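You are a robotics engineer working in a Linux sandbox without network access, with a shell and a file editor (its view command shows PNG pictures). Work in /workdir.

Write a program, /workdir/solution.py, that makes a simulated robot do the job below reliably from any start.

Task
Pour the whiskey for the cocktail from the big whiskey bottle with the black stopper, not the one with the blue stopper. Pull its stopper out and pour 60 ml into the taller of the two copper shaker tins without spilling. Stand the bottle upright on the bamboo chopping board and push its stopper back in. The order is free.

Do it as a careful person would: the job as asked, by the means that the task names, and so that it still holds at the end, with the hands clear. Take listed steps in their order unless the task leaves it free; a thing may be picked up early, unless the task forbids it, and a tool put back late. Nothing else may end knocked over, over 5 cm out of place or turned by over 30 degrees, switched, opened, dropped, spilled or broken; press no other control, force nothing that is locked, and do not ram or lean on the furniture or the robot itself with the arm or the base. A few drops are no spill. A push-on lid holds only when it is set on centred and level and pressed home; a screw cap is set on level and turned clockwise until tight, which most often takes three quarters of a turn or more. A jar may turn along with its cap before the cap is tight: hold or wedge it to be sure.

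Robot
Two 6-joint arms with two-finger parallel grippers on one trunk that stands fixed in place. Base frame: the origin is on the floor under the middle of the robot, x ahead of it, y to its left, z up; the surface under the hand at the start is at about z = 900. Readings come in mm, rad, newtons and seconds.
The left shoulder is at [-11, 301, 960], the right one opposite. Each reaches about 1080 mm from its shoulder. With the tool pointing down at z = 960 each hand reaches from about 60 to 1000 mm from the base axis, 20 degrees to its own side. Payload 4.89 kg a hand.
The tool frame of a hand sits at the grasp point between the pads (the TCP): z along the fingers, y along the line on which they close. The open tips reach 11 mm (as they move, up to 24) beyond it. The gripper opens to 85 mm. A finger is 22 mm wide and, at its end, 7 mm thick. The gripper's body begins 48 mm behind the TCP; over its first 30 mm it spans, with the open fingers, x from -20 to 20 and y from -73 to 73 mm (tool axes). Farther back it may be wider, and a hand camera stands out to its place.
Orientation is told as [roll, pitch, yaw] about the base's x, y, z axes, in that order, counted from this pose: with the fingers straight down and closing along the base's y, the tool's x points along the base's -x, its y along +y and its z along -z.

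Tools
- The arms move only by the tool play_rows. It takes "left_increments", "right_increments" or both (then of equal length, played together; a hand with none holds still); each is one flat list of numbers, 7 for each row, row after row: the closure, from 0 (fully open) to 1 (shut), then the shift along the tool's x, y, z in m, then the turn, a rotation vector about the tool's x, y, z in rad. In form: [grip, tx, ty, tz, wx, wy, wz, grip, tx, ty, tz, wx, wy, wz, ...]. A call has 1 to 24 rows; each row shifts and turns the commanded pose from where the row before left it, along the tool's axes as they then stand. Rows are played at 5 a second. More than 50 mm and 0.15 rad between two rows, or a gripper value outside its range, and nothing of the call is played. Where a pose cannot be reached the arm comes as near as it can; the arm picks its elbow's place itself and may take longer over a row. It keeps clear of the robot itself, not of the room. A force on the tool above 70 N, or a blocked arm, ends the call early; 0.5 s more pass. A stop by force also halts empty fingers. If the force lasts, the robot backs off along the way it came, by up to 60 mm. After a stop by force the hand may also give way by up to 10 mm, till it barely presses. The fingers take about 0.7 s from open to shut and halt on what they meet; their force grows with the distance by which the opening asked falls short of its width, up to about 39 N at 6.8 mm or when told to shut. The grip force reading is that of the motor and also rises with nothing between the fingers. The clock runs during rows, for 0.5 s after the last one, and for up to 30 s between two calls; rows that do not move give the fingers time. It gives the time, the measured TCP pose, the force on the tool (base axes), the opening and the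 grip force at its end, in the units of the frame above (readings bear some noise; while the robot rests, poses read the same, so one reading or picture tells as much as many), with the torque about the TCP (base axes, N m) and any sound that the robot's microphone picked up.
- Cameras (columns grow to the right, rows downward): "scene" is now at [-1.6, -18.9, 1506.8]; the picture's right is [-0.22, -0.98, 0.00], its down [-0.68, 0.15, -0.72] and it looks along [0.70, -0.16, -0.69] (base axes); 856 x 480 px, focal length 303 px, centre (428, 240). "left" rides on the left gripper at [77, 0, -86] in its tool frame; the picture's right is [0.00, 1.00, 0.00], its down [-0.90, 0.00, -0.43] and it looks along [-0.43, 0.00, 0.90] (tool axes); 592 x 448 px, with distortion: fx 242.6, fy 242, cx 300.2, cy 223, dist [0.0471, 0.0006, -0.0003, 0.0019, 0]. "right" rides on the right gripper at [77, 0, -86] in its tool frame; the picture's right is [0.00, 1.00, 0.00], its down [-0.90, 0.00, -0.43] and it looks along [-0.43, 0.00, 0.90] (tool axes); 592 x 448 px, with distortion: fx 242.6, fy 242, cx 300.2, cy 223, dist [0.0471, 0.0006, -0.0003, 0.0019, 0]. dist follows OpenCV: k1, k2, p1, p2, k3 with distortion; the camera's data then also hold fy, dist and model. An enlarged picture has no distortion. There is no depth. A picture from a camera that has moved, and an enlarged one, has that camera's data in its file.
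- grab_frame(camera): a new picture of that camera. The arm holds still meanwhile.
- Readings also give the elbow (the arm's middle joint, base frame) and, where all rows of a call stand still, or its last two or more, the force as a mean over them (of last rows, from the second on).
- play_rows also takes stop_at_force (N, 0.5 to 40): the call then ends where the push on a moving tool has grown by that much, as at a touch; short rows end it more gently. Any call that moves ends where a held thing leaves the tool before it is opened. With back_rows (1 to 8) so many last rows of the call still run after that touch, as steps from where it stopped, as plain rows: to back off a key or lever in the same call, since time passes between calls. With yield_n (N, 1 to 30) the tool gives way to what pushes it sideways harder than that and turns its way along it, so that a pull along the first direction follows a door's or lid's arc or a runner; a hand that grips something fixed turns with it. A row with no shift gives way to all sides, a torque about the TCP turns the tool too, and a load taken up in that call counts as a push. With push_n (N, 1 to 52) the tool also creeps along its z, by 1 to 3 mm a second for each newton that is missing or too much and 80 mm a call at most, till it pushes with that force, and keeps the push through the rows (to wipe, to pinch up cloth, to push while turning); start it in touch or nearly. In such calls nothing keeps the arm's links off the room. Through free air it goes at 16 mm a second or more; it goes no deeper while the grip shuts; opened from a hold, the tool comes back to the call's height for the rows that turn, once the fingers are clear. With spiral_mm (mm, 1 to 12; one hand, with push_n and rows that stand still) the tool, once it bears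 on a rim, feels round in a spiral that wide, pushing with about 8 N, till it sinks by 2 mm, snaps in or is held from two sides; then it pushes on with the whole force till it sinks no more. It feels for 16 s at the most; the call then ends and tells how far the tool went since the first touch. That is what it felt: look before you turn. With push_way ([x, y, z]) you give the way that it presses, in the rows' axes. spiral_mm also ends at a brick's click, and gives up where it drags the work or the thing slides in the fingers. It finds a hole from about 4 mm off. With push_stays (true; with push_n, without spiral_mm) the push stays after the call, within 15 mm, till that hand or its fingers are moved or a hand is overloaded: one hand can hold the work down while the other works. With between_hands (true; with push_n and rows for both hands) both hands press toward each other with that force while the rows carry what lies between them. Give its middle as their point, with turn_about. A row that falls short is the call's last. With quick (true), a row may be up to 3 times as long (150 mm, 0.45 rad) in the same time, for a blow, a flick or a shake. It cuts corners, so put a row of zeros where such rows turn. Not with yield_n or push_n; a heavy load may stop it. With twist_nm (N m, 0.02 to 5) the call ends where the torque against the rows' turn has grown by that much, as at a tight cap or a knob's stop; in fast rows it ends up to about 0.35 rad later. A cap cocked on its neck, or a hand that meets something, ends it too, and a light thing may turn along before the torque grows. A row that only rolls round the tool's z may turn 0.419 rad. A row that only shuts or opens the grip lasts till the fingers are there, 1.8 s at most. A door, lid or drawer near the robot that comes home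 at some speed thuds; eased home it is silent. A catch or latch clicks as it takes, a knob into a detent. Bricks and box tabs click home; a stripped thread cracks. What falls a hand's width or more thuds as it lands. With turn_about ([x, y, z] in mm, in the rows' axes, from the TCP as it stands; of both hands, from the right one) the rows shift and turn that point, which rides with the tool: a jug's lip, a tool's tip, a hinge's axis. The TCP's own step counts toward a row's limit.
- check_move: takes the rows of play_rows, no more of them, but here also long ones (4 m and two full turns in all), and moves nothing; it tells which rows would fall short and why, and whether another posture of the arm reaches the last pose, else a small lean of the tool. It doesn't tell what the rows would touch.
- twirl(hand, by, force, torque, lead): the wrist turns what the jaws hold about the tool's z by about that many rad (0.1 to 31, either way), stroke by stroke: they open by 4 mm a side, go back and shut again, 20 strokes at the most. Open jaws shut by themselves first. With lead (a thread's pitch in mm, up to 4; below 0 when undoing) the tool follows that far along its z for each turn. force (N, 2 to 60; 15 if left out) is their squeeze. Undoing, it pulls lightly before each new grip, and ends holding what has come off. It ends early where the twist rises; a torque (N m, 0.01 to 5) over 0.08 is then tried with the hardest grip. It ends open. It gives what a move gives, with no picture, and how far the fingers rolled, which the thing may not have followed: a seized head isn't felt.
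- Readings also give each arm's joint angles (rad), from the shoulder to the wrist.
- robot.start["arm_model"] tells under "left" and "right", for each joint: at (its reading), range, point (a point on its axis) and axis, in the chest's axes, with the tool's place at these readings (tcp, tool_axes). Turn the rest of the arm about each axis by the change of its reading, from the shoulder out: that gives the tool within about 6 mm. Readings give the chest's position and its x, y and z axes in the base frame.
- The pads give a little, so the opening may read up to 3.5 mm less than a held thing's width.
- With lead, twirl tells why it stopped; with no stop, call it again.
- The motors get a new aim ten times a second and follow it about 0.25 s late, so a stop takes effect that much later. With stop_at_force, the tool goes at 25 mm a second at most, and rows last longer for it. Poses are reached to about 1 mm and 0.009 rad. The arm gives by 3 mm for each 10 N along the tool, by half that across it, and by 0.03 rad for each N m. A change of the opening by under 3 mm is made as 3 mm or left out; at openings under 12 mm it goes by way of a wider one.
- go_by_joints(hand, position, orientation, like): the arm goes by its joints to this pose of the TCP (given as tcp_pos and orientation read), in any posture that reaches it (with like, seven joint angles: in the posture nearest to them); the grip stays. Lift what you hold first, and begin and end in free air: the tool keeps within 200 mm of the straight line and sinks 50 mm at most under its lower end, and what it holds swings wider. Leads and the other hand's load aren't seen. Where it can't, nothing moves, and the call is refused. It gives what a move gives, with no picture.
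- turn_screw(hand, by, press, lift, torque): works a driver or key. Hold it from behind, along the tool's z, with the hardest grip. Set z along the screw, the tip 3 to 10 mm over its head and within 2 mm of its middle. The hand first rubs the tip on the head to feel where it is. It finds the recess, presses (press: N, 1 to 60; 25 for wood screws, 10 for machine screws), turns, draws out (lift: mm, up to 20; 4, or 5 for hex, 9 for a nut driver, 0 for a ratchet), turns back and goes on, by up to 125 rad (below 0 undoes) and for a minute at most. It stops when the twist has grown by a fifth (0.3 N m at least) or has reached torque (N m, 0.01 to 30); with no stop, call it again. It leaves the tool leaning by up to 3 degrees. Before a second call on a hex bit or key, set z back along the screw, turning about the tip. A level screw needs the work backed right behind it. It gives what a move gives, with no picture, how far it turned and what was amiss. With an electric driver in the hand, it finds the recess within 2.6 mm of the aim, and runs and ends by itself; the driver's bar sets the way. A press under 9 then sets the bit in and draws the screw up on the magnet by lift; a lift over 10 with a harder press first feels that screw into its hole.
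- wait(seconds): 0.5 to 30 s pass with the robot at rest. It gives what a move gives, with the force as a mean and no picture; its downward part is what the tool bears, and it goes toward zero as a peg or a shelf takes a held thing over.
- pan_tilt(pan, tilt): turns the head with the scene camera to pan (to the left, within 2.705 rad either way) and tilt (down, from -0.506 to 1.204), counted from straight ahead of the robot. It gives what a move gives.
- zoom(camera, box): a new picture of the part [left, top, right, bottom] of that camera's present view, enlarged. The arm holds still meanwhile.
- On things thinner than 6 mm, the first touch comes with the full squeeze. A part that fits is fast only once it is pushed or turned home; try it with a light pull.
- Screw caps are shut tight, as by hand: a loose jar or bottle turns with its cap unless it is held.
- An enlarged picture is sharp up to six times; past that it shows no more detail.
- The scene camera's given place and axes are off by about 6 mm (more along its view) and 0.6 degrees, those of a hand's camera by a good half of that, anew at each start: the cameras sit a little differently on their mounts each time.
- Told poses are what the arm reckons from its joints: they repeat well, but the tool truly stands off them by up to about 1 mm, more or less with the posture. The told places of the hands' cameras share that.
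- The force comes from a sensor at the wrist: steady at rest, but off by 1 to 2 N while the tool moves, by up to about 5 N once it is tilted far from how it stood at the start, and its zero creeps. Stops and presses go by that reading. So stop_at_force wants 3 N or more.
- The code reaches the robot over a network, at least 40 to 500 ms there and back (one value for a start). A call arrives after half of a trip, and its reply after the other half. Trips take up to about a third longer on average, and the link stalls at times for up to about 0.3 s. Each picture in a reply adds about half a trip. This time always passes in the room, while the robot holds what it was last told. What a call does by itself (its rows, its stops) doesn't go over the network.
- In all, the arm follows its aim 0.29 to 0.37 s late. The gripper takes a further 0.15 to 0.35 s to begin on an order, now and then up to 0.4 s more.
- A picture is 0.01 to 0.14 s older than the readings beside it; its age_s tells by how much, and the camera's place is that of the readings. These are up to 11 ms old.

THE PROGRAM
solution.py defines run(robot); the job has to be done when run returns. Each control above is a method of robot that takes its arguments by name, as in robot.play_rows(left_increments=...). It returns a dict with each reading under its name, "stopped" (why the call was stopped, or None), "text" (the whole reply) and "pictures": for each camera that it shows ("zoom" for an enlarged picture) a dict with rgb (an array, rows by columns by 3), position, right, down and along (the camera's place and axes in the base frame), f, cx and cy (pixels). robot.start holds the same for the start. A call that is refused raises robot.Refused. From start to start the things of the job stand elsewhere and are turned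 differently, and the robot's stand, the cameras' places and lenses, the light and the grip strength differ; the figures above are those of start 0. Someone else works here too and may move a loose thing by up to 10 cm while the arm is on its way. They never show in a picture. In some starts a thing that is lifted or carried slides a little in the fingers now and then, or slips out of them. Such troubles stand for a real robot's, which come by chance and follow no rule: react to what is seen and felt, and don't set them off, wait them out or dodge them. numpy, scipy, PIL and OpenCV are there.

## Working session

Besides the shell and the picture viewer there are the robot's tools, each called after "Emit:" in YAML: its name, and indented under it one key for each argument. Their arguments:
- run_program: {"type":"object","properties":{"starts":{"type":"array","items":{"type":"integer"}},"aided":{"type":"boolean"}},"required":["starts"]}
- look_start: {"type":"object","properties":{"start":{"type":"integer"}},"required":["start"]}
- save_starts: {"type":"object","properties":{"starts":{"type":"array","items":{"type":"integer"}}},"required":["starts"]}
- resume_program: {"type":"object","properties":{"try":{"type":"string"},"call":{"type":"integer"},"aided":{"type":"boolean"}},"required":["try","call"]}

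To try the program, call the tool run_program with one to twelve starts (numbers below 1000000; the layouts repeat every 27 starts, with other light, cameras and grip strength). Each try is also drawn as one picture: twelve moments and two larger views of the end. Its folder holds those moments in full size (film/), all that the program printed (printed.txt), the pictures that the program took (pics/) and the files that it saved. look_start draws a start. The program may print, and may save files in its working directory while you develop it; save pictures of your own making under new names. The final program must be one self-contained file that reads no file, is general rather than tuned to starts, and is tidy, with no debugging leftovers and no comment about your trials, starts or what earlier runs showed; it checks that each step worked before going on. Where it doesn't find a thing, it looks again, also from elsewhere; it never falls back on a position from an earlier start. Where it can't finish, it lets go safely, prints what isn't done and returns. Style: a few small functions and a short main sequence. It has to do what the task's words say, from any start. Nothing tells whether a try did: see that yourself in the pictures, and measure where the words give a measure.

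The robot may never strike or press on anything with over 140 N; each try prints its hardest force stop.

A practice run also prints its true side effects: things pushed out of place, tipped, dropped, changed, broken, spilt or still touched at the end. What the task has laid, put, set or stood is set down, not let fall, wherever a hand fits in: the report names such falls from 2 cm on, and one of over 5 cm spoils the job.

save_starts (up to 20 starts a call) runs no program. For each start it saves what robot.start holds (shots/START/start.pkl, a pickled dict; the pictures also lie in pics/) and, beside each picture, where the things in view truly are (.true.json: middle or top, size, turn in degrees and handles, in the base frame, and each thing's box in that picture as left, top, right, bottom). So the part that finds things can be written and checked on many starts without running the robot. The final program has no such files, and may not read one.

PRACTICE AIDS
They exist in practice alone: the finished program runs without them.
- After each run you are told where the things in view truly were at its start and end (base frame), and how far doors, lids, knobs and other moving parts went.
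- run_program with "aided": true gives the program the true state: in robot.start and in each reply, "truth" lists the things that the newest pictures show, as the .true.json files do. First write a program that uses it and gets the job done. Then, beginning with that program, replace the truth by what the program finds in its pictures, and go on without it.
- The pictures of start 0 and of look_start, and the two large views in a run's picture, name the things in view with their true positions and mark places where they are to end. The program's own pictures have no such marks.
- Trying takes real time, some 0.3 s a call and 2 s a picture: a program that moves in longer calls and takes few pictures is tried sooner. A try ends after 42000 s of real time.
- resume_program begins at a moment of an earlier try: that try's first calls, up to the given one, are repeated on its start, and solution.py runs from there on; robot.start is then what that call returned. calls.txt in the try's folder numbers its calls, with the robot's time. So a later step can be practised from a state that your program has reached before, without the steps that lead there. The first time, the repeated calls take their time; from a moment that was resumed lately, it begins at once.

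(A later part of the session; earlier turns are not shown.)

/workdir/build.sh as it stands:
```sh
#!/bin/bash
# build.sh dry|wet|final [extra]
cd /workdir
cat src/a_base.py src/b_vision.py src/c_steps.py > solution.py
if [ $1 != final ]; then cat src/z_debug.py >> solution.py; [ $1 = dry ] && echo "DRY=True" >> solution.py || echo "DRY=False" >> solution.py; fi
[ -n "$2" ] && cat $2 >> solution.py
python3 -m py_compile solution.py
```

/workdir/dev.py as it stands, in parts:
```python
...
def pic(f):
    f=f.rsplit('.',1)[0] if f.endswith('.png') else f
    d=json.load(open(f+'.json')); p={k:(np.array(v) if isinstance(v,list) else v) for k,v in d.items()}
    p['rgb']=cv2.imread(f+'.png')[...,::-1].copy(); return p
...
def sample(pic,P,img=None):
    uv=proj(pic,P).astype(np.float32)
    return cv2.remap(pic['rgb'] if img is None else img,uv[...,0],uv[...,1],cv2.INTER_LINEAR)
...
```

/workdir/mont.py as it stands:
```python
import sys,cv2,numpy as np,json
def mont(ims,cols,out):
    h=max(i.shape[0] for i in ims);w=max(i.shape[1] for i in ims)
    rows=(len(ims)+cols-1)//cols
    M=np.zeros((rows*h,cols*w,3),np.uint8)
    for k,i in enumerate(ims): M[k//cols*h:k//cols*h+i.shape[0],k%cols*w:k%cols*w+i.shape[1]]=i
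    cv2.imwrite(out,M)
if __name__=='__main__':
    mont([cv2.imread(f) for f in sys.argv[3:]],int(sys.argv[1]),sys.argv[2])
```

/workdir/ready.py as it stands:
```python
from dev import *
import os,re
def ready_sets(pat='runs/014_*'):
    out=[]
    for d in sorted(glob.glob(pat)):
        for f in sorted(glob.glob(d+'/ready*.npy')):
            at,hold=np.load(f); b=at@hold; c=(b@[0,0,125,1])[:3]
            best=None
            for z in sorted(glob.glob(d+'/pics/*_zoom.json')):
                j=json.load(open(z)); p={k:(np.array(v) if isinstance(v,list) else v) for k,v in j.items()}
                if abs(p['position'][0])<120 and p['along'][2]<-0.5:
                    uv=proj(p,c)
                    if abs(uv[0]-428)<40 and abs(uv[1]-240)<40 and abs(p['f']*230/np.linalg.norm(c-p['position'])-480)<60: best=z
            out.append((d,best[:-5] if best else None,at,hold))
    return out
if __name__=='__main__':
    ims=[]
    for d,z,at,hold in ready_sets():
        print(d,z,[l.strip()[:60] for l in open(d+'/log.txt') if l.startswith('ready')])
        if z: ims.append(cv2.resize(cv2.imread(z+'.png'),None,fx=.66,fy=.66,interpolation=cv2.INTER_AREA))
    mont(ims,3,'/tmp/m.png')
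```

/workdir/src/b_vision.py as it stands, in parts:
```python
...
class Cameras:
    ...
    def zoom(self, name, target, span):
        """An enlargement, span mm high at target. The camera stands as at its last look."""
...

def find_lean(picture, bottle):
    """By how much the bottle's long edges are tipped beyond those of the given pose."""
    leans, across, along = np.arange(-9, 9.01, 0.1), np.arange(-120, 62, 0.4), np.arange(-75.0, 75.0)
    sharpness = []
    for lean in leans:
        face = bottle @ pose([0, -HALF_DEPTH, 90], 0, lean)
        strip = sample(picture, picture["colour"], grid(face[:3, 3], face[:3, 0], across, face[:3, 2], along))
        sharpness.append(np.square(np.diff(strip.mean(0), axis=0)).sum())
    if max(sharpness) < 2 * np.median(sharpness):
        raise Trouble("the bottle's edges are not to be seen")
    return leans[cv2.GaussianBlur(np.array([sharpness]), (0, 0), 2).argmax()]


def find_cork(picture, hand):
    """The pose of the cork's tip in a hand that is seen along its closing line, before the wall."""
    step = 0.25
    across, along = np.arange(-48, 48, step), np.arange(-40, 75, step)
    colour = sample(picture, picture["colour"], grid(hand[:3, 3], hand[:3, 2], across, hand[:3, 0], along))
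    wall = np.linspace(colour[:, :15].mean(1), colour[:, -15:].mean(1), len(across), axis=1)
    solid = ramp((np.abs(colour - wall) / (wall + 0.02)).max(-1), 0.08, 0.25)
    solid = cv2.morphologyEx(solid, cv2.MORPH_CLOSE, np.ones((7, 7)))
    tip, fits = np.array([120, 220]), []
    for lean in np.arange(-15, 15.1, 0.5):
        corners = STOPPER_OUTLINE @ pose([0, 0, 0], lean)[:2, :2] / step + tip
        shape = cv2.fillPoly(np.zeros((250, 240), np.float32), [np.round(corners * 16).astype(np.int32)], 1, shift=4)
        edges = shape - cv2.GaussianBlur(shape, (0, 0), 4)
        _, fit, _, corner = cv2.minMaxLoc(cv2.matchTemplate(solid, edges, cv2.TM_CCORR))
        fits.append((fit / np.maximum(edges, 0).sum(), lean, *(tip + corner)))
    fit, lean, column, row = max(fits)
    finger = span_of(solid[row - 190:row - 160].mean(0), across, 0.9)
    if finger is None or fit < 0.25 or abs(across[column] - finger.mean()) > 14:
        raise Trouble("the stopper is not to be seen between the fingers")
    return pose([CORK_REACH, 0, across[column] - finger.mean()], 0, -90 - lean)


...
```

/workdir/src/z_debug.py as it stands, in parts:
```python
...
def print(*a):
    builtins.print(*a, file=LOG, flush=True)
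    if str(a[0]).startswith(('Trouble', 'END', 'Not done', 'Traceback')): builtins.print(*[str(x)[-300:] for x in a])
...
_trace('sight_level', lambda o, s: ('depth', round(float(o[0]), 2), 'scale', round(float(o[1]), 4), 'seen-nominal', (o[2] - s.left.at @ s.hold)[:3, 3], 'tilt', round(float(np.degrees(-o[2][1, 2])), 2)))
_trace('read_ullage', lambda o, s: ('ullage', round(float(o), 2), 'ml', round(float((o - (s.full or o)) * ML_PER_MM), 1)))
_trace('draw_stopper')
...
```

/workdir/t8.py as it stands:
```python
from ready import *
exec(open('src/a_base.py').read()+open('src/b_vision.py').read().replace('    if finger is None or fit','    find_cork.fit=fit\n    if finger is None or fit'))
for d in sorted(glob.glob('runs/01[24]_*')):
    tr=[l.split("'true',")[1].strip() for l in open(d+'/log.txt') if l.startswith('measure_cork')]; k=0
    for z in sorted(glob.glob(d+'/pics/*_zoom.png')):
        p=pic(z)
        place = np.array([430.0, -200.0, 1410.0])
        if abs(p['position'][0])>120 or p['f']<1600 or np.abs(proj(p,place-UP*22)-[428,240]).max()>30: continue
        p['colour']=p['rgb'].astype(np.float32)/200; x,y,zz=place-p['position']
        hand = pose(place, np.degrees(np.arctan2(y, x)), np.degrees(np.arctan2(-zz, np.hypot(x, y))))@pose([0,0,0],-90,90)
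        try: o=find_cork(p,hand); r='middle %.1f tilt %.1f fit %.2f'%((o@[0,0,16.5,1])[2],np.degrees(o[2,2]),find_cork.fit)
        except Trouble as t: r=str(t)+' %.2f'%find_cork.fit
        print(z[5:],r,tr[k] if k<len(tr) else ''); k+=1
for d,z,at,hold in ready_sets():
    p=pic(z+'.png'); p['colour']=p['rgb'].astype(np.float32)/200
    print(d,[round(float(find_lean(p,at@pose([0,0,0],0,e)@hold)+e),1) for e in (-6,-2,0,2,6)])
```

```bash
cd /workdir && sed -i 's/for lean in np.arange(-15, 15.1, 0.5):/for lean in np.arange(-25, 25.1, 0.5):/; s/tip, fits = np.array(\[120, 220\]), \[\]/tip, fits = np.array([140, 220]), []/; s/np.zeros((250, 240), np.float32)/np.zeros((250, 280), np.float32)/; s/np.arange(-48, 48, step), np.arange(-40, 75, step)/np.arange(-58, 58, step), np.arange(-40, 75, step)/' src/b_vision.py && python3 t8.py | head -35 | cut -c1-110 | awk 'NR%3==1 || /start19/' && ./build.sh wet
```

```text
012_start11/pics/128_zoom.png middle 3.8 tilt 0.0 fit 0.50 (array([17.5, -0.4,  2.9]), 15))
012_start17/pics/184_zoom.png middle -0.7 tilt 0.5 fit 0.46 
014_start10/pics/127_zoom.png middle 1.4 tilt 0.0 fit 0.45 (array([18.5,  0.2,  1.8]), 17))
014_start14/pics/148_zoom.png middle -1.3 tilt 13.9 fit 0.39 (array([18. ,  0.3, -3. ]), 24))
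014_start15/pics/150_zoom.png middle 3.6 tilt 2.0 fit 0.42 (array([17.4, -0.7,  3. ]), 22))
014_start17/pics/149_zoom.png middle -1.6 tilt 0.5 fit 0.48 
014_start17/pics/206_zoom.png middle -1.4 tilt -0.5 fit 0.46 
014_start18/pics/201_zoom.png middle -3.4 tilt -2.0 fit 0.39 (array([19.3, -0.1, -4.8]), 22))
014_start19/pics/123_zoom.png middle 0.1 tilt 2.0 fit 0.41 (array([20.4, -0.4,  0.4]), 18))
014_start19/pics/148_zoom.png middle -0.3 tilt 10.9 fit 0.40 (array([19.4,  0.2,  0.4]), 20))
014_start19/pics/172_zoom.png middle -0.2 tilt 21.9 fit 0.44 (array([19.4,  0.1, -0.5]), 27))
014_start19/pics/191_zoom.png middle -0.2 tilt 21.9 fit 0.43 
014_start20/pics/123_zoom.png middle 1.1 tilt -0.5 fit 0.44 (array([17.3, -0.1,  0.2]), 23))
014_start22/pics/149_zoom.png middle -0.7 tilt -2.0 fit 0.50 (array([18.3, -0.7, -0.9]), 23))
014_start23/pics/176_zoom.png middle 0.6 tilt 14.3 fit 0.44 (array([19.9,  0.2, -0. ]), 23))
```

Emit:
run_program:
  starts: [12,16,18,24,25,26,1,2]
  aided: true

```text
start 12: the program ran to its end; ended at 406 s after 192 calls; force stops 0; side effects: none; picture: runs/015_start12/film.png
truly, at the start (base frame, mm): rye whiskey bottle middle [827.0, -10.0, 1029.0], turned -129.0 degrees; large copper shaker tin middle [449.0, -295.0, 988.0], turned -104.0 degrees; chopping board top [578.0, 93.0, 918.0], turned 88.0 degrees; bitters cap middle [620.0, -195.0, 1062.0], turned 112.0 degrees; part-peeled orange middle [591.0, 138.0, 955.0], turned 90.0 degrees; half-lifted orange peel middle [618.0, 113.0, 968.0], turned 90.0 degrees; bamboo chopping board middle [578.0, 93.0, 909.0], turned 88.0 degrees
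truly, at the end (base frame, mm): rye whiskey bottle middle [500.0, 0.0, 1047.0], turned -95.0 degrees; large copper shaker tin middle [449.0, -295.0, 988.0], turned -104.0 degrees; chopping board top [578.0, 93.0, 918.0], turned 88.0 degrees; cork stopper middle [500.0, 0.0, 1176.0], turned -86.0 degrees; part-peeled orange middle [591.0, 137.0, 955.0], turned 90.0 degrees; half-lifted orange peel middle [618.0, 113.0, 968.0], turned 90.0 degrees; bamboo chopping board middle [578.0, 93.0, 909.0], turned 88.0 degrees; orange peel middle [651.0, 102.0, 923.0]; torn orange end middle [532.0, -117.0, 917.0], turned 90.0 degrees; bitters cap middle [620.0, -195.0, 1062.0], turned 112.0 degrees; bitters bottle middle [620.0, -195.0, 984.0], turned 112.0 degrees; small copper shaker tin middle [475.0, -615.0, 964.0], turned 90.0 degrees; tall copper jigger middle [600.0, -565.0, 961.0], turned 90.0 degrees
truly, parts that move: syrup pump slides from 0 (shut) to 13 (open) mm: -0 at the start, -0 to -0 on the way, -0 at the end
Trouble: the bottle's neck is not to be seen
Trouble: the whiskey's level is not to be seen
END poured 58.8 heard snap ([500.0, 0.0, 1176.0], 0)

start 16: the program ran to its end; ended at 312 s after 178 calls; force stops 0; side effects: none; picture: runs/015_start16/film.png
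truly, at the start (base frame, mm): rye whiskey bottle middle [794.0, -12.0, 1029.0], turned 6.0 degrees; large copper shaker tin middle [456.0, -272.0, 988.0], turned 95.0 degrees; chopping board top [528.0, 143.0, 918.0], turned 88.0 degrees; bitters cap middle [570.0, -145.0, 1062.0], turned 112.0 degrees; cork stopper middle [754.0, -208.0, 1158.0], turned 142.0 degrees; bitters bottle middle [570.0, -145.0, 984.0], turned 112.0 degrees; half-lifted orange peel middle [568.0, 163.0, 968.0], turned 90.0 degrees; part-peeled orange middle [541.0, 187.0, 955.0], turned 90.0 degrees; gilt glass mug middle [587.0, -344.0, 946.0], turned 18.0 degrees; bamboo chopping board middle [528.0, 143.0, 909.0], turned 88.0 degrees; gilt rocks glass middle [435.0, -450.0, 946.0], turned 110.0 degrees; torn orange end middle [482.0, -67.0, 917.0], turned 90.0 degrees; orange peel middle [601.0, 152.0, 923.0]; tall copper jigger middle [550.0, -515.0, 961.0], turned 90.0 degrees
truly, at the end (base frame, mm): rye whiskey bottle middle [521.0, 59.0, 1047.0], turned -50.0 degrees; large copper shaker tin middle [456.0, -272.0, 988.0], turned 95.0 degrees; cork stopper middle [521.0, 59.0, 1176.0], turned -41.0 degrees; part-peeled orange middle [541.0, 188.0, 955.0], turned 90.0 degrees; half-lifted orange peel middle [568.0, 163.0, 968.0], turned 90.0 degrees; bamboo chopping board middle [528.0, 143.0, 909.0], turned 88.0 degrees; orange peel middle [601.0, 152.0, 923.0]; torn orange end middle [482.0, -67.0, 917.0], turned 90.0 degrees; bitters cap middle [570.0, -145.0, 1062.0], turned 112.0 degrees; bitters bottle middle [570.0, -145.0, 984.0], turned 112.0 degrees; tall copper jigger middle [550.0, -515.0, 961.0], turned 90.0 degrees; black muddler middle [540.0, -625.0, 1004.0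], turned 90.0 degrees; small copper shaker tin middle [425.0, -565.0, 964.0], turned 90.0 degrees; cork stopper middle [754.0, -208.0, 1158.0], turned 142.0 degrees
truly, parts that move: syrup pump slides from 0 (shut) to 13 (open) mm: -0 at the start, -0 to -0 on the way, -0 at the end
END poured 58.7 heard snap ([521.0, 59.0, 1176.0], 0)

start 18: the program ran to its end; ended at 346 s after 176 calls; force stops 0; side effects: none; picture: runs/015_start18/film.png
truly, at the start (base frame, mm): rye whiskey bottle middle [600.0, -89.0, 1029.0], turned 129.0 degrees; large copper shaker tin middle [368.0, -189.0, 988.0], turned 37.0 degrees; chopping board top [478.0, 192.0, 918.0], turned 88.0 degrees; cork stopper middle [600.0, -89.0, 1158.0], turned 129.0 degrees; bitters cap middle [520.0, -96.0, 1062.0], turned 112.0 degrees; half-lifted orange peel middle [518.0, 213.0, 968.0], turned 90.0 degrees; part-peeled orange middle [491.0, 237.0, 955.0], turned 90.0 degrees; bamboo chopping board middle [478.0, 192.0, 909.0], turned 88.0 degrees; torn orange end middle [432.0, -17.0, 917.0], turned 90.0 degrees; orange peel middle [551.0, 201.0, 923.0]; cork stopper middle [704.0, -159.0, 1158.0], turned 142.0 degrees; bitters bottle middle [520.0, -96.0, 984.0], turned 112.0 degrees
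truly, at the end (base frame, mm): rye whiskey bottle middle [485.0, 108.0, 1047.0], turned 165.0 degrees; large copper shaker tin middle [368.0, -189.0, 988.0], turned 37.0 degrees; cork stopper middle [485.0, 108.0, 1176.0], turned 155.0 degrees; half-lifted orange peel middle [518.0, 213.0, 968.0], turned 90.0 degrees; part-peeled orange middle [491.0, 237.0, 955.0], turned 90.0 degrees; bamboo chopping board middle [478.0, 192.0, 909.0], turned 88.0 degrees; torn orange end middle [432.0, -17.0, 917.0], turned 90.0 degrees; orange peel middle [551.0, 202.0, 923.0]; bitters cap middle [520.0, -96.0, 1062.0], turned 112.0 degrees; bitters bottle middle [520.0, -96.0, 984.0], turned 112.0 degrees; black muddler middle [490.0, -575.0, 1004.0], turned 90.0 degrees; tall copper jigger middle [500.0, -465.0, 961.0], turned 90.0 degrees; small copper shaker tin middle [375.0, -515.0, 964.0], turned 90.0 degrees; cork stopper middle [704.0, -159.0, 1158.0], turned 142.0 degrees
truly, parts that move: syrup pump slides from 0 (shut) to 13 (open) mm: -0 at the start, -0 to -0 on the way, -0 at the end
END poured 58.1 heard snap ([485.0, 108.0, 1176.0], 0)

start 24: the program ran to its end; ended at 251 s after 126 calls; force stops 0; side effects: none; picture: runs/015_start24/film.png
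truly, at the start (base frame, mm): rye whiskey bottle middle [821.0, 12.0, 1029.0], turned 77.0 degrees; large copper shaker tin middle [456.0, -153.0, 988.0], turned 88.0 degrees; chopping board top [578.0, 193.0, 918.0], turned 88.0 degrees; bitters cap middle [620.0, -95.0, 1062.0], turned 112.0 degrees; part-peeled orange middle [591.0, 238.0, 955.0], turned 90.0 degrees; half-lifted orange peel middle [618.0, 213.0, 968.0], turned 90.0 degrees; bitters bottle middle [620.0, -95.0, 984.0], turned 112.0 degrees; bamboo chopping board middle [578.0, 193.0, 909.0], turned 88.0 degrees; torn orange end middle [532.0, -17.0, 917.0], turned 90.0 degrees; gilt rocks glass middle [485.0, -400.0, 946.0], turned 110.0 degrees
truly, at the end (base frame, mm): rye whiskey bottle middle [499.0, 104.0, 1047.0], turned 115.0 degrees; large copper shaker tin middle [456.0, -153.0, 988.0], turned 88.0 degrees; chopping board top [578.0, 193.0, 918.0], turned 88.0 degrees; cork stopper middle [499.0, 104.0, 1176.0], turned 113.0 degrees; part-peeled orange middle [591.0, 238.0, 955.0], turned 90.0 degrees; half-lifted orange peel middle [618.0, 213.0, 968.0], turned 90.0 degrees; bamboo chopping board middle [578.0, 193.0, 909.0], turned 88.0 degrees; orange peel middle [651.0, 202.0, 923.0]; torn orange end middle [532.0, -17.0, 917.0], turned 90.0 degrees; bitters cap middle [620.0, -95.0, 1062.0], turned 112.0 degrees; bitters bottle middle [620.0, -95.0, 984.0], turned 112.0 degrees; small copper shaker tin middle [475.0, -515.0, 964.0], turned 90.0 degrees; black muddler middle [590.0, -575.0, 1004.0], turned 90.0 degrees; tall copper jigger middle [600.0, -465.0, 961.0], turned 90.0 degrees
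END poured 60.5 heard snap ([499.0, 104.0, 1176.0], 0)

start 25: the program ran to its end; ended at 254 s after 144 calls; force stops 0; side effects: none; picture: runs/015_start25/film.png
truly, at the start (base frame, mm): rye whiskey bottle middle [781.0, -44.0, 1029.0], turned 23.0 degrees; large copper shaker tin middle [439.0, -159.0, 988.0], turned 1.0 degrees; chopping board top [528.0, 143.0, 918.0], turned 88.0 degrees; bitters cap middle [570.0, -145.0, 1062.0], turned 112.0 degrees; half-lifted orange peel middle [568.0, 163.0, 968.0], turned 90.0 degrees; part-peeled orange middle [541.0, 187.0, 955.0], turned 90.0 degrees; bamboo chopping board middle [528.0, 143.0, 909.0], turned 88.0 degrees; torn orange end middle [482.0, -67.0, 917.0], turned 90.0 degrees; orange peel middle [601.0, 152.0, 923.0]; bitters bottle middle [570.0, -145.0, 984.0], turned 112.0 degrees; cork stopper middle [754.0, -208.0, 1158.0], turned 142.0 degrees; cork stopper middle [781.0, -44.0, 1158.0], turned 23.0 degrees
truly, at the end (base frame, mm): rye whiskey bottle middle [490.0, 59.0, 1047.0], turned -31.0 degrees; large copper shaker tin middle [439.0, -159.0, 988.0], turned 1.0 degrees; cork stopper middle [490.0, 59.0, 1176.0], turned -30.0 degrees; part-peeled orange middle [541.0, 188.0, 955.0], turned 90.0 degrees; half-lifted orange peel middle [568.0, 163.0, 968.0], turned 90.0 degrees; bamboo chopping board middle [528.0, 143.0, 909.0], turned 88.0 degrees; torn orange end middle [482.0, -67.0, 917.0], turned 90.0 degrees; orange peel middle [601.0, 152.0, 923.0]; bitters cap middle [570.0, -145.0, 1062.0], turned 112.0 degrees; bitters bottle middle [570.0, -145.0, 984.0], turned 112.0 degrees; tall copper jigger middle [550.0, -515.0, 961.0], turned 90.0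 degrees; black muddler middle [540.0, -625.0, 1004.0], turned 90.0 degrees; small copper shaker tin middle [425.0, -565.0, 964.0], turned 90.0 degrees; cork stopper middle [754.0, -208.0, 1158.0], turned 142.0 degrees
truly, parts that move: syrup pump slides from 0 (shut) to 13 (open) mm: -0 at the start, -0 to -0 on the way, -0 at the end
END poured 61.2 heard snap ([490.0, 59.0, 1176.0], 0)

start 26: the program ran to its end; ended at 260 s after 145 calls; force stops 0; side effects: none; picture: runs/015_start26/film.png
truly, at the start (base frame, mm): rye whiskey bottle middle [846.0, -81.0, 1029.0], turned 160.0 degrees; large copper shaker tin middle [500.0, -239.0, 988.0], turned 157.0 degrees; chopping board top [578.0, 92.0, 918.0], turned 88.0 degrees; bitters cap middle [620.0, -196.0, 1062.0], turned 112.0 degrees; part-peeled orange middle [591.0, 137.0, 955.0], turned 90.0 degrees; half-lifted orange peel middle [618.0, 113.0, 968.0], turned 90.0 degrees; torn orange end middle [532.0, -117.0, 917.0], turned 90.0 degrees; bitters bottle middle [620.0, -196.0, 984.0], turned 112.0 degrees; bamboo chopping board middle [578.0, 92.0, 909.0], turned 88.0 degrees
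truly, at the end (base frame, mm): rye whiskey bottle middle [483.0, -1.0, 1047.0], turned 119.0 degrees; large copper shaker tin middle [500.0, -239.0, 988.0], turned 157.0 degrees; chopping board top [578.0, 92.0, 918.0], turned 88.0 degrees; cork stopper middle [483.0, -1.0, 1176.0], turned 119.0 degrees; part-peeled orange middle [591.0, 137.0, 955.0], turned 90.0 degrees; half-lifted orange peel middle [618.0, 113.0, 968.0], turned 90.0 degrees; bamboo chopping board middle [578.0, 92.0, 909.0], turned 88.0 degrees; orange peel middle [651.0, 102.0, 923.0]; torn orange end middle [532.0, -117.0, 917.0], turned 90.0 degrees; bitters cap middle [620.0, -196.0, 1062.0], turned 112.0 degrees; bitters bottle middle [620.0, -196.0, 984.0], turned 112.0 degrees; small copper shaker tin middle [475.0, -615.0, 964.0], turned 90.0 degrees; tall copper jigger middle [600.0, -565.0, 961.0], turned 90.0 degrees
truly, parts that move: syrup pump slides from 0 (shut) to 13 (open) mm: -0 at the start, -0 to -0 on the way, -0 at the end
END poured 64.5 heard snap ([483.0, -1.0, 1176.0], 0)

start 1: the program ran to its end; ended at 279 s after 141 calls; force stops 0; side effects: none; picture: runs/015_start1/film.png
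truly, at the start (base frame, mm): rye whiskey bottle middle [650.0, -139.0, 1029.0], turned 129.0 degrees; large copper shaker tin middle [449.0, -244.0, 988.0], turned -171.0 degrees; chopping board top [528.0, 142.0, 918.0], turned 88.0 degrees; bitters cap middle [570.0, -146.0, 1062.0], turned 112.0 degrees; cork stopper middle [650.0, -139.0, 1158.0], turned 129.0 degrees; half-lifted orange peel middle [568.0, 163.0, 968.0], turned 90.0 degrees; part-peeled orange middle [541.0, 187.0, 955.0], turned 90.0 degrees; bitters bottle middle [570.0, -146.0, 984.0], turned 112.0 degrees; cork stopper middle [754.0, -209.0, 1158.0], turned 142.0 degrees; gilt rocks glass middle [435.0, -450.0, 946.0], turned 110.0 degrees; gilt glass mug middle [586.0, -344.0, 946.0], turned 18.0 degrees; bamboo chopping board middle [528.0, 142.0, 909.0], turned 88.0 degrees; torn orange end middle [482.0, -67.0, 917.0], turned 90.0 degrees; orange peel middle [601.0, 151.0, 923.0]; tall copper jigger middle [550.0, -515.0, 961.0], turned 90.0 degrees; small copper shaker tin middle [425.0, -565.0, 964.0], turned 90.0 degrees
truly, at the end (base frame, mm): rye whiskey bottle middle [494.0, 61.0, 1047.0], turned 115.0 degrees; large copper shaker tin middle [449.0, -244.0, 988.0], turned -171.0 degrees; cork stopper middle [494.0, 61.0, 1176.0], turned 115.0 degrees; part-peeled orange middle [541.0, 187.0, 955.0], turned 90.0 degrees; half-lifted orange peel middle [568.0, 163.0, 968.0], turned 90.0 degrees; bamboo chopping board middle [528.0, 142.0, 909.0], turned 88.0 degrees; orange peel middle [601.0, 151.0, 923.0]; torn orange end middle [482.0, -67.0, 917.0], turned 90.0 degrees; bitters cap middle [570.0, -146.0, 1062.0], turned 112.0 degrees; bitters bottle middle [570.0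, -146.0, 984.0], turned 112.0 degrees; tall copper jigger middle [550.0, -515.0, 961.0], turned 90.0 degrees; black muddler middle [540.0, -625.0, 1004.0], turned 90.0 degrees; small copper shaker tin middle [425.0, -565.0, 964.0], turned 90.0 degrees; cork stopper middle [754.0, -209.0, 1158.0], turned 142.0 degrees
truly, parts that move: syrup pump slides from 0 (shut) to 13 (open) mm: -0 at the start, -0 to -0 on the way, -0 at the end
END poured 61.0 heard snap ([494.0, 61.0, 1176.0], 0)

start 2: the program ran to its end; ended at 284 s after 149 calls; force stops 0; side effects: none; picture: runs/015_start2/film.png
truly, at the start (base frame, mm): rye whiskey bottle middle [820.0, -132.0, 1029.0], turned -134.0 degrees; large copper shaker tin middle [465.0, -229.0, 988.0], turned -172.0 degrees; chopping board top [578.0, 92.0, 918.0], turned 88.0 degrees; bitters cap middle [620.0, -196.0, 1062.0], turned 112.0 degrees; part-peeled orange middle [591.0, 137.0, 955.0], turned 90.0 degrees; half-lifted orange peel middle [618.0, 113.0, 968.0], turned 90.0 degrees; torn orange end middle [532.0, -117.0, 917.0], turned 90.0 degrees; bitters bottle middle [620.0, -196.0, 984.0], turned 112.0 degrees; bamboo chopping board middle [578.0, 92.0, 909.0], turned 88.0 degrees
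truly, at the end (base frame, mm): rye whiskey bottle middle [495.0, 5.0, 1047.0], turned 165.0 degrees; large copper shaker tin middle [465.0, -229.0, 988.0], turned -172.0 degrees; chopping board top [578.0, 92.0, 918.0], turned 88.0 degrees; cork stopper middle [495.0, 5.0, 1176.0], turned 167.0 degrees; part-peeled orange middle [591.0, 137.0, 955.0], turned 90.0 degrees; half-lifted orange peel middle [618.0, 113.0, 968.0], turned 90.0 degrees; bamboo chopping board middle [578.0, 92.0, 909.0], turned 88.0 degrees; torn orange end middle [532.0, -117.0, 917.0], turned 90.0 degrees; bitters cap middle [620.0, -196.0, 1062.0], turned 112.0 degrees; orange peel middle [651.0, 102.0, 923.0]; bitters bottle middle [620.0, -196.0, 984.0], turned 112.0 degrees; small copper shaker tin middle [475.0, -615.0, 964.0], turned 90.0 degrees; tall copper jigger middle [600.0, -565.0, 961.0], turned 90.0 degrees
truly, parts that move: syrup pump slides from 0 (shut) to 13 (open) mm: -0 at the start, -0 to -0 on the way, -0 at the end
END poured 60.7 heard snap ([495.0, 5.0, 1176.0], 0)
```

```bash
cd /workdir; for s in 12 16 18 24 25 26 1 2; do echo "== $s"; grep -E "^tip|^read_ullage|^find_lean|Trouble" runs/015_start$s/log.txt | sed -E "s/#[0-9-]+ //; s/'//g; s/believed.*true, \(\[.*\], [-0-9.]+,/true/; s/read_ullage//; s/find_lean//" | tr -d '()' | tr '\n' ';' | cut -c1-900; echo; done
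```

```text
== 12
Trouble: the bottles neck is not to be seen; t=182.9 ullage, 115.24, ml, 0.0; t=193.5 lean, -0.8, true 67;tip start 84.57 beyond 4.34 poured 0.0; t=201.1 lean, -0.0, true 68; t=213.2 ullage, 122.77, ml, 35.4; t=224.4 lean, -0.2, true 68;tip start 86.07 beyond 2.97 poured 35.4; t=232.9 lean, 0.1, true 68;Trouble: the whiskeys level is not to be seen; t=306.2 ullage, 127.76, ml, 58.8;

== 16
 t=110.5 ullage, 102.16, ml, 0.0; t=119.5 lean, 0.3, true 68;tip start 82.07 beyond 4.34 poured 0.0; t=126.1 lean, 0.1, true 68; t=140.9 ullage, 109.17, ml, 32.9; t=150.1 lean, 1.2, true 68;tip start 83.78 beyond 3.26 poured 32.9; t=156.5 lean, 0.1, true 67; t=167.0 ullage, 113.46, ml, 53.1; t=176.1 lean, 1.3, true 68;tip start 85.43 beyond 0.83 poured 53.1; t=182.7 lean, -2.0, true 65; t=197.9 ullage, 114.26, ml, 56.8; t=207.2 lean, 1.8, true 68; t=211.0 lean, -0.3, true 66;tip start 85.96 beyond 0.38 poured 56.8; t=217.4 lean, -0.1, true 66; t=228.7 ullage, 114.65, ml, 58.7;

== 18
 t=145.7 ullage, 107.25, ml, 0.0; t=156.6 lean, -0.9, true 69;tip start 83.04 beyond 4.34 poured 0.0; t=164.8 lean, 0.1, true 70; t=177.5 ullage, 118.93, ml, 54.9; t=188.5 lean, -0.8, true 69;tip start 82.99 beyond 0.61 poured 54.9; t=196.6 lean, -0.0, true 70; t=215.2 ullage, 119.36, ml, 56.9; t=226.1 lean, -1.2, true 69;tip start 83.44 beyond 0.37 poured 56.9; t=234.2 lean, -0.1, true 70; t=246.7 ullage, 119.61, ml, 58.1;

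== 24
 t=118.8 ullage, 90.45, ml, 0.0; t=128.1 lean, -0.4, true 67;tip start 79.84 beyond 4.34 poured 0.0; t=134.8 lean, -0.0, true 68; t=145.8 ullage, 97.69, ml, 34.0; t=155.1 lean, -0.6, true 67;tip start 81.46 beyond 3.13 poured 34.0; t=161.7 lean, 0.1, true 68; t=172.3 ullage, 103.33, ml, 60.5;

== 25
 t=107.1 ullage, 108.41, ml, 0.0; t=116.0 lean, 0.1, true 68;tip start 83.26 beyond 4.34 poured 0.0; t=122.1 lean, -0.0, true 68; t=132.0 ullage, 116.3, ml, 37.1; t=140.4 lean, -0.1, true 68;tip start 84.63 beyond 2.76 poured 37.1; t=146.6 lean, 0.1, true 68; t=156.2 ullage, 120.37, ml, 56.2; t=164.6 lean, -0.2, true 68;tip start 85.86 beyond 0.45 poured 56.2; t=170.8 lean, -0.0, true 68; t=180.5 ullage, 121.44, ml, 61.2;

== 26
 t=105.8 ullage, 104.63, ml, 0.0; t=114.4 lean, -0.3, true 68;tip start 82.54 beyond 4.34 poured 0.0; t=120.5 lean, -0.0, true 68; t=130.3 ullage, 113.59, ml, 42.1; t=138.9 lean, -0.5, true 68;tip start 83.51 beyond 2.15 poured 42.1; t=144.9 lean, -0.1, true 69; t=154.9 ullage, 116.64, ml, 56.5; t=163.5 lean, -0.8, true 68;tip start 84.52 beyond 0.43 poured 56.5; t=169.6 lean, 0.1, true 69; t=179.4 ullage, 118.34, ml, 64.5;

== 1
 t=118.7 ullage, 91.6, ml, 0.0; t=128.2 lean, -0.0, true 68;tip start 80.06 beyond 4.34 poured 0.0; t=135.2 lean, -0.0, true 68; t=146.2 ullage, 99.01, ml, 34.8; t=155.8 lean, 0.1, true 68;tip start 81.62 beyond 3.04 poured 34.8; t=162.7 lean, -0.0, true 68; t=173.6 ullage, 103.69, ml, 56.8; t=183.3 lean, 0.2, true 68;tip start 82.89 beyond 0.38 poured 56.8; t=190.2 lean, 0.2, true 68; t=201.0 ullage, 104.59, ml, 61.0;

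== 2
 t=115.7 ullage, 111.99, ml, 0.0; t=125.0 lean, 0.3, true 68;tip start 83.95 beyond 4.34 poured 0.0; t=131.7 lean, -0.0, true 68; t=142.7 ullage, 119.47, ml, 35.1; t=152.0 lean, 0.5, true 68;tip start 85.47 beyond 2.99 poured 35.1; t=158.6 lean, -0.1, true 68; t=169.3 ullage, 123.86, ml, 55.8; t=178.7 lean, 0.7, true 68;tip start 86.82 beyond 0.51 poured 55.8; t=185.4 lean, -0.0, true 68; t=196.2 ullage, 124.91, ml, 60.7;
```

```bash
cd /workdir && python3 mont.py 4 /tmp/m.png $(for s in 12 16 18 24 25 26 1 2; do ls runs/015_start$s/pics/*zoom.png | tail -1; done); cat calib2.py | head -40
```

```text
from dev import *
P='runs/008_start13/pics/'
tins=[112,137,161,184,206,229,251,273,295]
ims=[]
for k,r0 in zip(tins,[15.8,17.1,18.2,19.2,20,21.5,22.8,24.2,25.4]):
    p=pic(P+f'{k}_zoom')
    x,y=np.meshgrid(np.arange(-30,30,.05),np.arange(-3,3,.05))
    im=np.clip(sample(p,np.stack([y+449.8,x-285.8,x*0+1076],-1))[...,::-1]*2.2,0,255).astype(np.uint8)
    for t in range(-30,30): im[:14 if t%5==0 else 6,(t+30)*20]=255
    ims.append(im)
mont(ims,1,'tmp/m2.png')
# outer profile of the tin from the side
p=pic('runs/004_start13/pics/039_left'); c=np.array([450,-285,900.]); d=c-p['position']; d[2]=0; d/=np.linalg.norm(d); e=np.array([d[1],-d[0],0])
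u,z=np.meshgrid(np.arange(-70,70,.2),np.arange(190,-20,-.2))
im=sample(p,c+u[...,None]*e+z[...,None]*[0,0,1])[...,::-1].copy()
p=pic('runs/003_start13/pics/003_zoom'); d=c-p['position']; d[2]=0; d/=np.linalg.norm(d); e=np.array([d[1],-d[0],0])
im2=sample(p,c+u[...,None]*e+z[...,None]*[0,0,1])[...,::-1].copy()
for i in (im,im2):
  for t in range(0,190,20): i[int((190-t)*5),::4]=(0,255,0)
  for t in range(-60,70,10): i[::8,int((t+70)*5)]=(0,255,0)
mont([im,im2],2,'tmp/m1.png')
```

View /tmp/m.png

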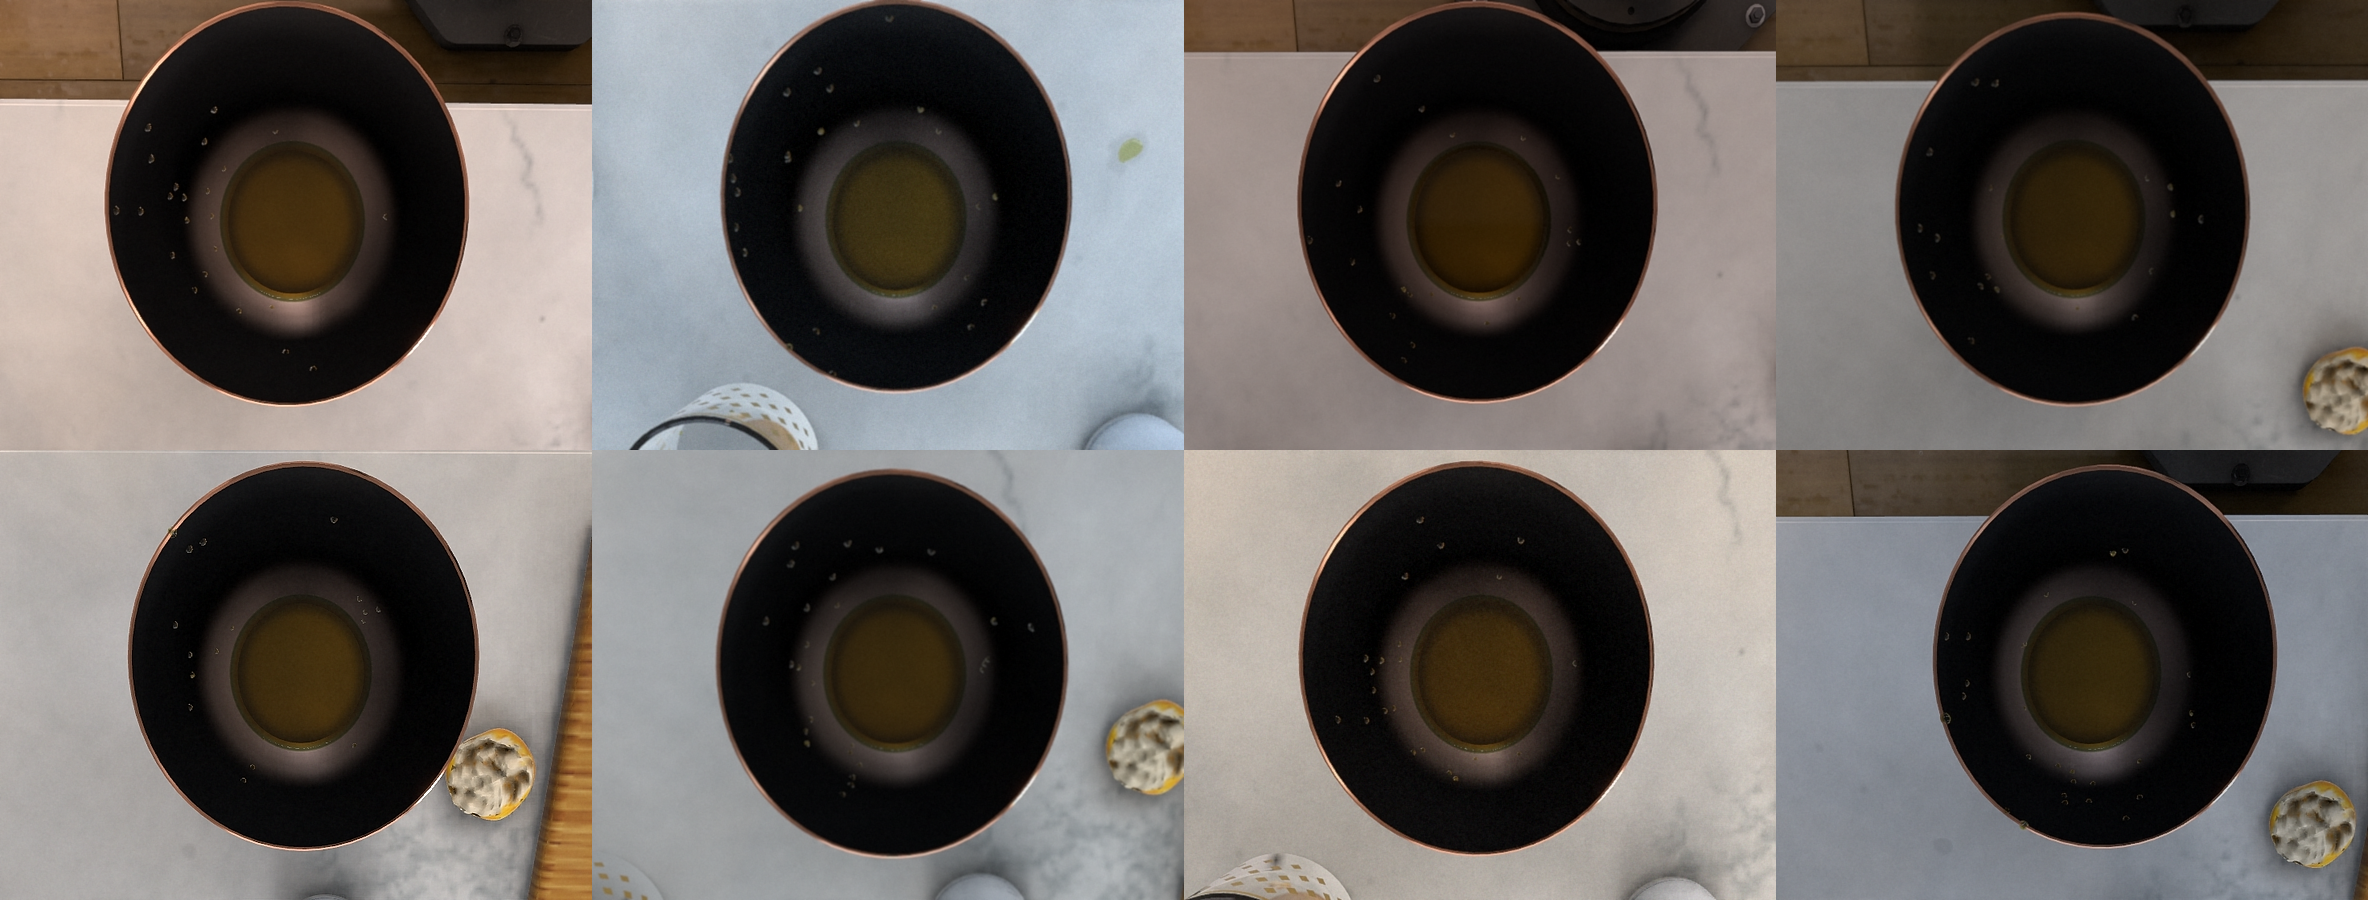

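```bash
cd /workdir && cat > tinml.py <<'EOF'
from dev import *
import sys,re
from scipy.ndimage import gaussian_filter1d as g1
def ring(p,c,r0,half,score,n=180):
    for it in range(4):
        a=np.linspace(0,2*np.pi,n,endpoint=False)[:,None]; r=np.arange(r0-half,r0+half,.02)[None]
        P=np.stack([c[0]+r*np.cos(a),c[1]+r*np.sin(a),0*r*a+1076],-1)
        S=score(sample(p,P,p['rgb'].astype(np.float32)))
        d=g1(g1(S,12,axis=1,order=1,mode='nearest'),1,axis=0,mode='wrap'); rr=r[0][d.argmax(1)]
        A=np.c_[np.ones(n),np.cos(a),np.sin(a)]; k=np.ones(n,bool)
        for _ in range(6):
            x=np.linalg.lstsq(A[k],rr[k],rcond=None)[0]; e=np.abs(rr-A@x); k=e<=np.percentile(e,65)
        r0,c=x[0],c+x[1:]; half=max(half*.55,1.0)
    return c,r0,e[k].mean()
def ml(z):
    p=pic(z); d=p['along']+0; 
    u=np.array([p['rgb'].shape[1]/2-p['cx'],p['rgb'].shape[0]/2-p['cy']])/p['f']; ray=p['along']+u[0]*p['right']+u[1]*p['down']
    c=(p['position']+ray*(1076-p['position'][2])/ray[2])[:2]
    c,R,e1=ring(p,c,45,7,lambda S:S.sum(-1))
    c,R,e1=ring(p,c,R,1,lambda S:S.sum(-1))
    c2,r,e2=ring(p,c,18,4,lambda S:S[...,2]/(S.sum(-1)+10))
    k=44.8/R; Hc=(p['position'][2]-1076)*k; rho=r*k
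    dd=Hc*(44.8-rho)/(rho+0.0865*Hc); h=175.4-dd
    return np.pi*h*(29.6**2+29.6*.0865*h+(.0865*h)**2/3)/1000,R,r,e1,e2
if __name__=='__main__':
  for d in sorted(glob.glob(sys.argv[1])):
    z=sorted(glob.glob(d+'/pics/*zoom.png'))[-1]
    print(d,'tin %.1f R %.2f r %.2f res %.2f %.2f'%ml(z),[l.split()[2] for l in open(d+'/printed.txt') if l.startswith('END')])
EOF
python3 tinml.py 'runs/015_*'; grep -n -B3 -A1 Trouble runs/015_start12/log.txt | cut -c1-220; ls runs/015_start12/pics | grep png | tr '\n' ' '
```

```text
runs/015_start1 tin 63.5 R 45.58 r 18.57 res 0.05 0.02 ['61.0']
runs/015_start12 tin 63.5 R 46.23 r 18.75 res 0.04 0.02 ['58.8']
runs/015_start16 tin 54.1 R 44.57 r 18.05 res 0.07 0.03 ['58.7']
runs/015_start18 tin 33.5 R 45.64 r 17.60 res 0.04 0.17 ['58.1']
runs/015_start2 tin 61.0 R 43.73 r 18.04 res 0.07 0.02 ['60.7']
runs/015_start24 tin 62.3 R 45.03 r 18.40 res 0.04 0.02 ['60.5']
runs/015_start25 tin 62.1 R 44.95 r 18.38 res 0.07 0.01 ['61.2']
runs/015_start26 tin 63.7 R 45.46 r 18.55 res 0.07 0.02 ['64.5']
25-   #52 t=112.9 in right [19.4  0.5 -6.6] tilt 5 yaw 9.0 gap 34.4
26-tin_stays #53-54 t=115.6 (True, 'err', array([-2.,  3.]))
27-   #59 t=127.1 in left [ 40.2   2.6 -56.4] tilt 2 yaw -91.0 gap 58.0
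28:Trouble: the bottle's neck is not to be seen
29-   #67 t=143.3 play_rows {'stop_at_force': 5} left [485.2, 14.6, 1056.0] F [0.3, 0.7, -8.6] gap 56.8 {'stopped': 'stopped in row 4  touch'}
--
55-find_lean #113-113 t=232.9 ('lean', 0.1, 'believed', 67.74, 'true', ([449.0, -161.0, 1077.0], -89.0, 68))
56-   #117 t=243.0 in left [24.7 -0.3 16.1] tilt 3 yaw -90.0 gap 56.8
57-      outline [-58.2  51.2] 109.4
58:Trouble: the whiskey's level is not to be seen
59-   #125 t=261.0 play_rows {'stop_at_force': 5} left [493.8, 21.3, 1044.2] F [0.4, 0.5, -6.8] gap 56.8 {'stopped': 'stopped in row 13 touch'}
000_left.png 000_right.png 000_scene.png 005_scene.png 006_zoom.png 011_left.png 012_zoom.png 014_left.png 015_zoom.png 026_scene.png 028_zoom.png 031_zoom.png 034_zoom.png 036_scene.png 048_left.png 049_zoom.png 051_left.png 052_zoom.png 067_right.png 069_right.png 076_scene.png 078_zoom.png 090_left.png 091_zoom.png 094_left.png 095_zoom.png 101_right.png 103_right.png 109_scene.png 111_zoom.png 113_right.png 117_scene.png 118_zoom.png 119_right.png 121_zoom.png 126_scene.png 128_zoom.png 130_right.png 134_scene.png 135_zoom.png 136_right.png 138_zoom.png 143_scene.png 145_zoom.png 156_left.png 157_zoom.png 160_left.png 161_zoom.png 166_right.png 169_right.png 174_scene.png 176_zoom.png 179_scene.png 181_zoom.png 190_left.png 191_zoom.png 193_left.png 194_zoom.png 200_scene.png 202_zoom.png 220_left.png 221_zoom.png 223_right.png 224_zoom.png 
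```

```bash
cd /workdir && sed -n 20,34p runs/015_start12/log.txt | cut -c1-200; sed -n 52,63p runs/015_start12/calls.txt | cut -c1-160; python3 mont.py 2 /tmp/m.png runs/015_start12/pics/{078,145,111,176}_zoom.png; sed -i 's/c2,r,e2=ring(p,c,18,4,lambda S:S\[...,2\]\/(S.sum(-1)+10))/c2,r,e2=min((ring(p,c+o,18.4,1.5,lambda S:S[...,2]\/(S.sum(-1)+10)) for o in ([0,0],[1.5,0],[3,0],[1.5,1.5],[1.5,-1.5])),key=lambda t:t[2])/' tinml.py; python3 tinml.py 'runs/015_*'
```

```text
   #47 t=99.7 play_rows {'stop_at_force': 6} right [482.9, -9.8, 1194.4] F [0.2, 0.0, 0.2] gap 85.2 {}
   shut right 34.8 [ 0.3 -0.4  0.9]
   #49 t=106.5 play_rows {} right [482.8, -10.0, 1239.5] F [-0.1, 0.4, -0.5] gap 34.8 {'heard': 'pop'}
draw_stopper #1-50 t=111.3 
   #52 t=112.9 in left [11.8  1.1 31.4] tilt 0 yaw -95.0 gap 56.8
   #52 t=112.9 in right [19.4  0.5 -6.6] tilt 5 yaw 9.0 gap 34.4
tin_stays #53-54 t=115.6 (True, 'err', array([-2.,  3.]))
   #59 t=127.1 in left [ 40.2   2.6 -56.4] tilt 2 yaw -91.0 gap 58.0
Trouble: the bottle's neck is not to be seen
   #67 t=143.3 play_rows {'stop_at_force': 5} left [485.2, 14.6, 1056.0] F [0.3, 0.7, -8.6] gap 56.8 {'stopped': 'stopped in row 4  touch'}
sight_bottle #70-72 t=150.8 (11.2, 'err', array([ 6.9, -7.6]), ([487.0, -2.0, 1047.0], -94.0, 0))
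sight_bottle #73-75 t=155.3 (7.5, 'err', array([-0.6, -7.2]), ([487.0, -2.0, 1047.0], -94.0, 0))
locate_bottle #69-75 t=155.3 ('err', array([3.5, 0.7]))
   #77 t=163.1 play_rows {'stop_at_force': 5} left [492.5, 20.0, 1023.1] F [0.4, 0.8, 1.3] gap 85.2 {}
   shut left 56.8 [-1.6  1.7  1.7]
52 113.3 s grab_frame
53 115.6 s play_rows
54 116.0 s grab_frame
55 118.4 s play_rows
56 121.2 s play_rows
57 125.2 s play_rows
58 127.1 s pan_tilt
59 127.5 s grab_frame
60 129.1 s wait
61 129.5 s zoom
62 131.7 s play_rows
63 133.3 s play_rows
runs/015_start1 tin 63.5 R 45.58 r 18.57 res 0.05 0.02 ['61.0']
runs/015_start12 tin 63.6 R 46.23 r 18.75 res 0.04 0.01 ['58.8']
runs/015_start16 tin 54.1 R 44.57 r 18.05 res 0.07 0.03 ['58.7']
runs/015_start18 tin 53.6 R 45.64 r 18.26 res 0.04 0.04 ['58.1']
runs/015_start2 tin 61.3 R 43.73 r 18.05 res 0.07 0.02 ['60.7']
runs/015_start24 tin 62.3 R 45.03 r 18.40 res 0.04 0.02 ['60.5']
runs/015_start25 tin 62.1 R 44.95 r 18.38 res 0.07 0.01 ['61.2']
runs/015_start26 tin 63.7 R 45.46 r 18.55 res 0.07 0.02 ['64.5']
```

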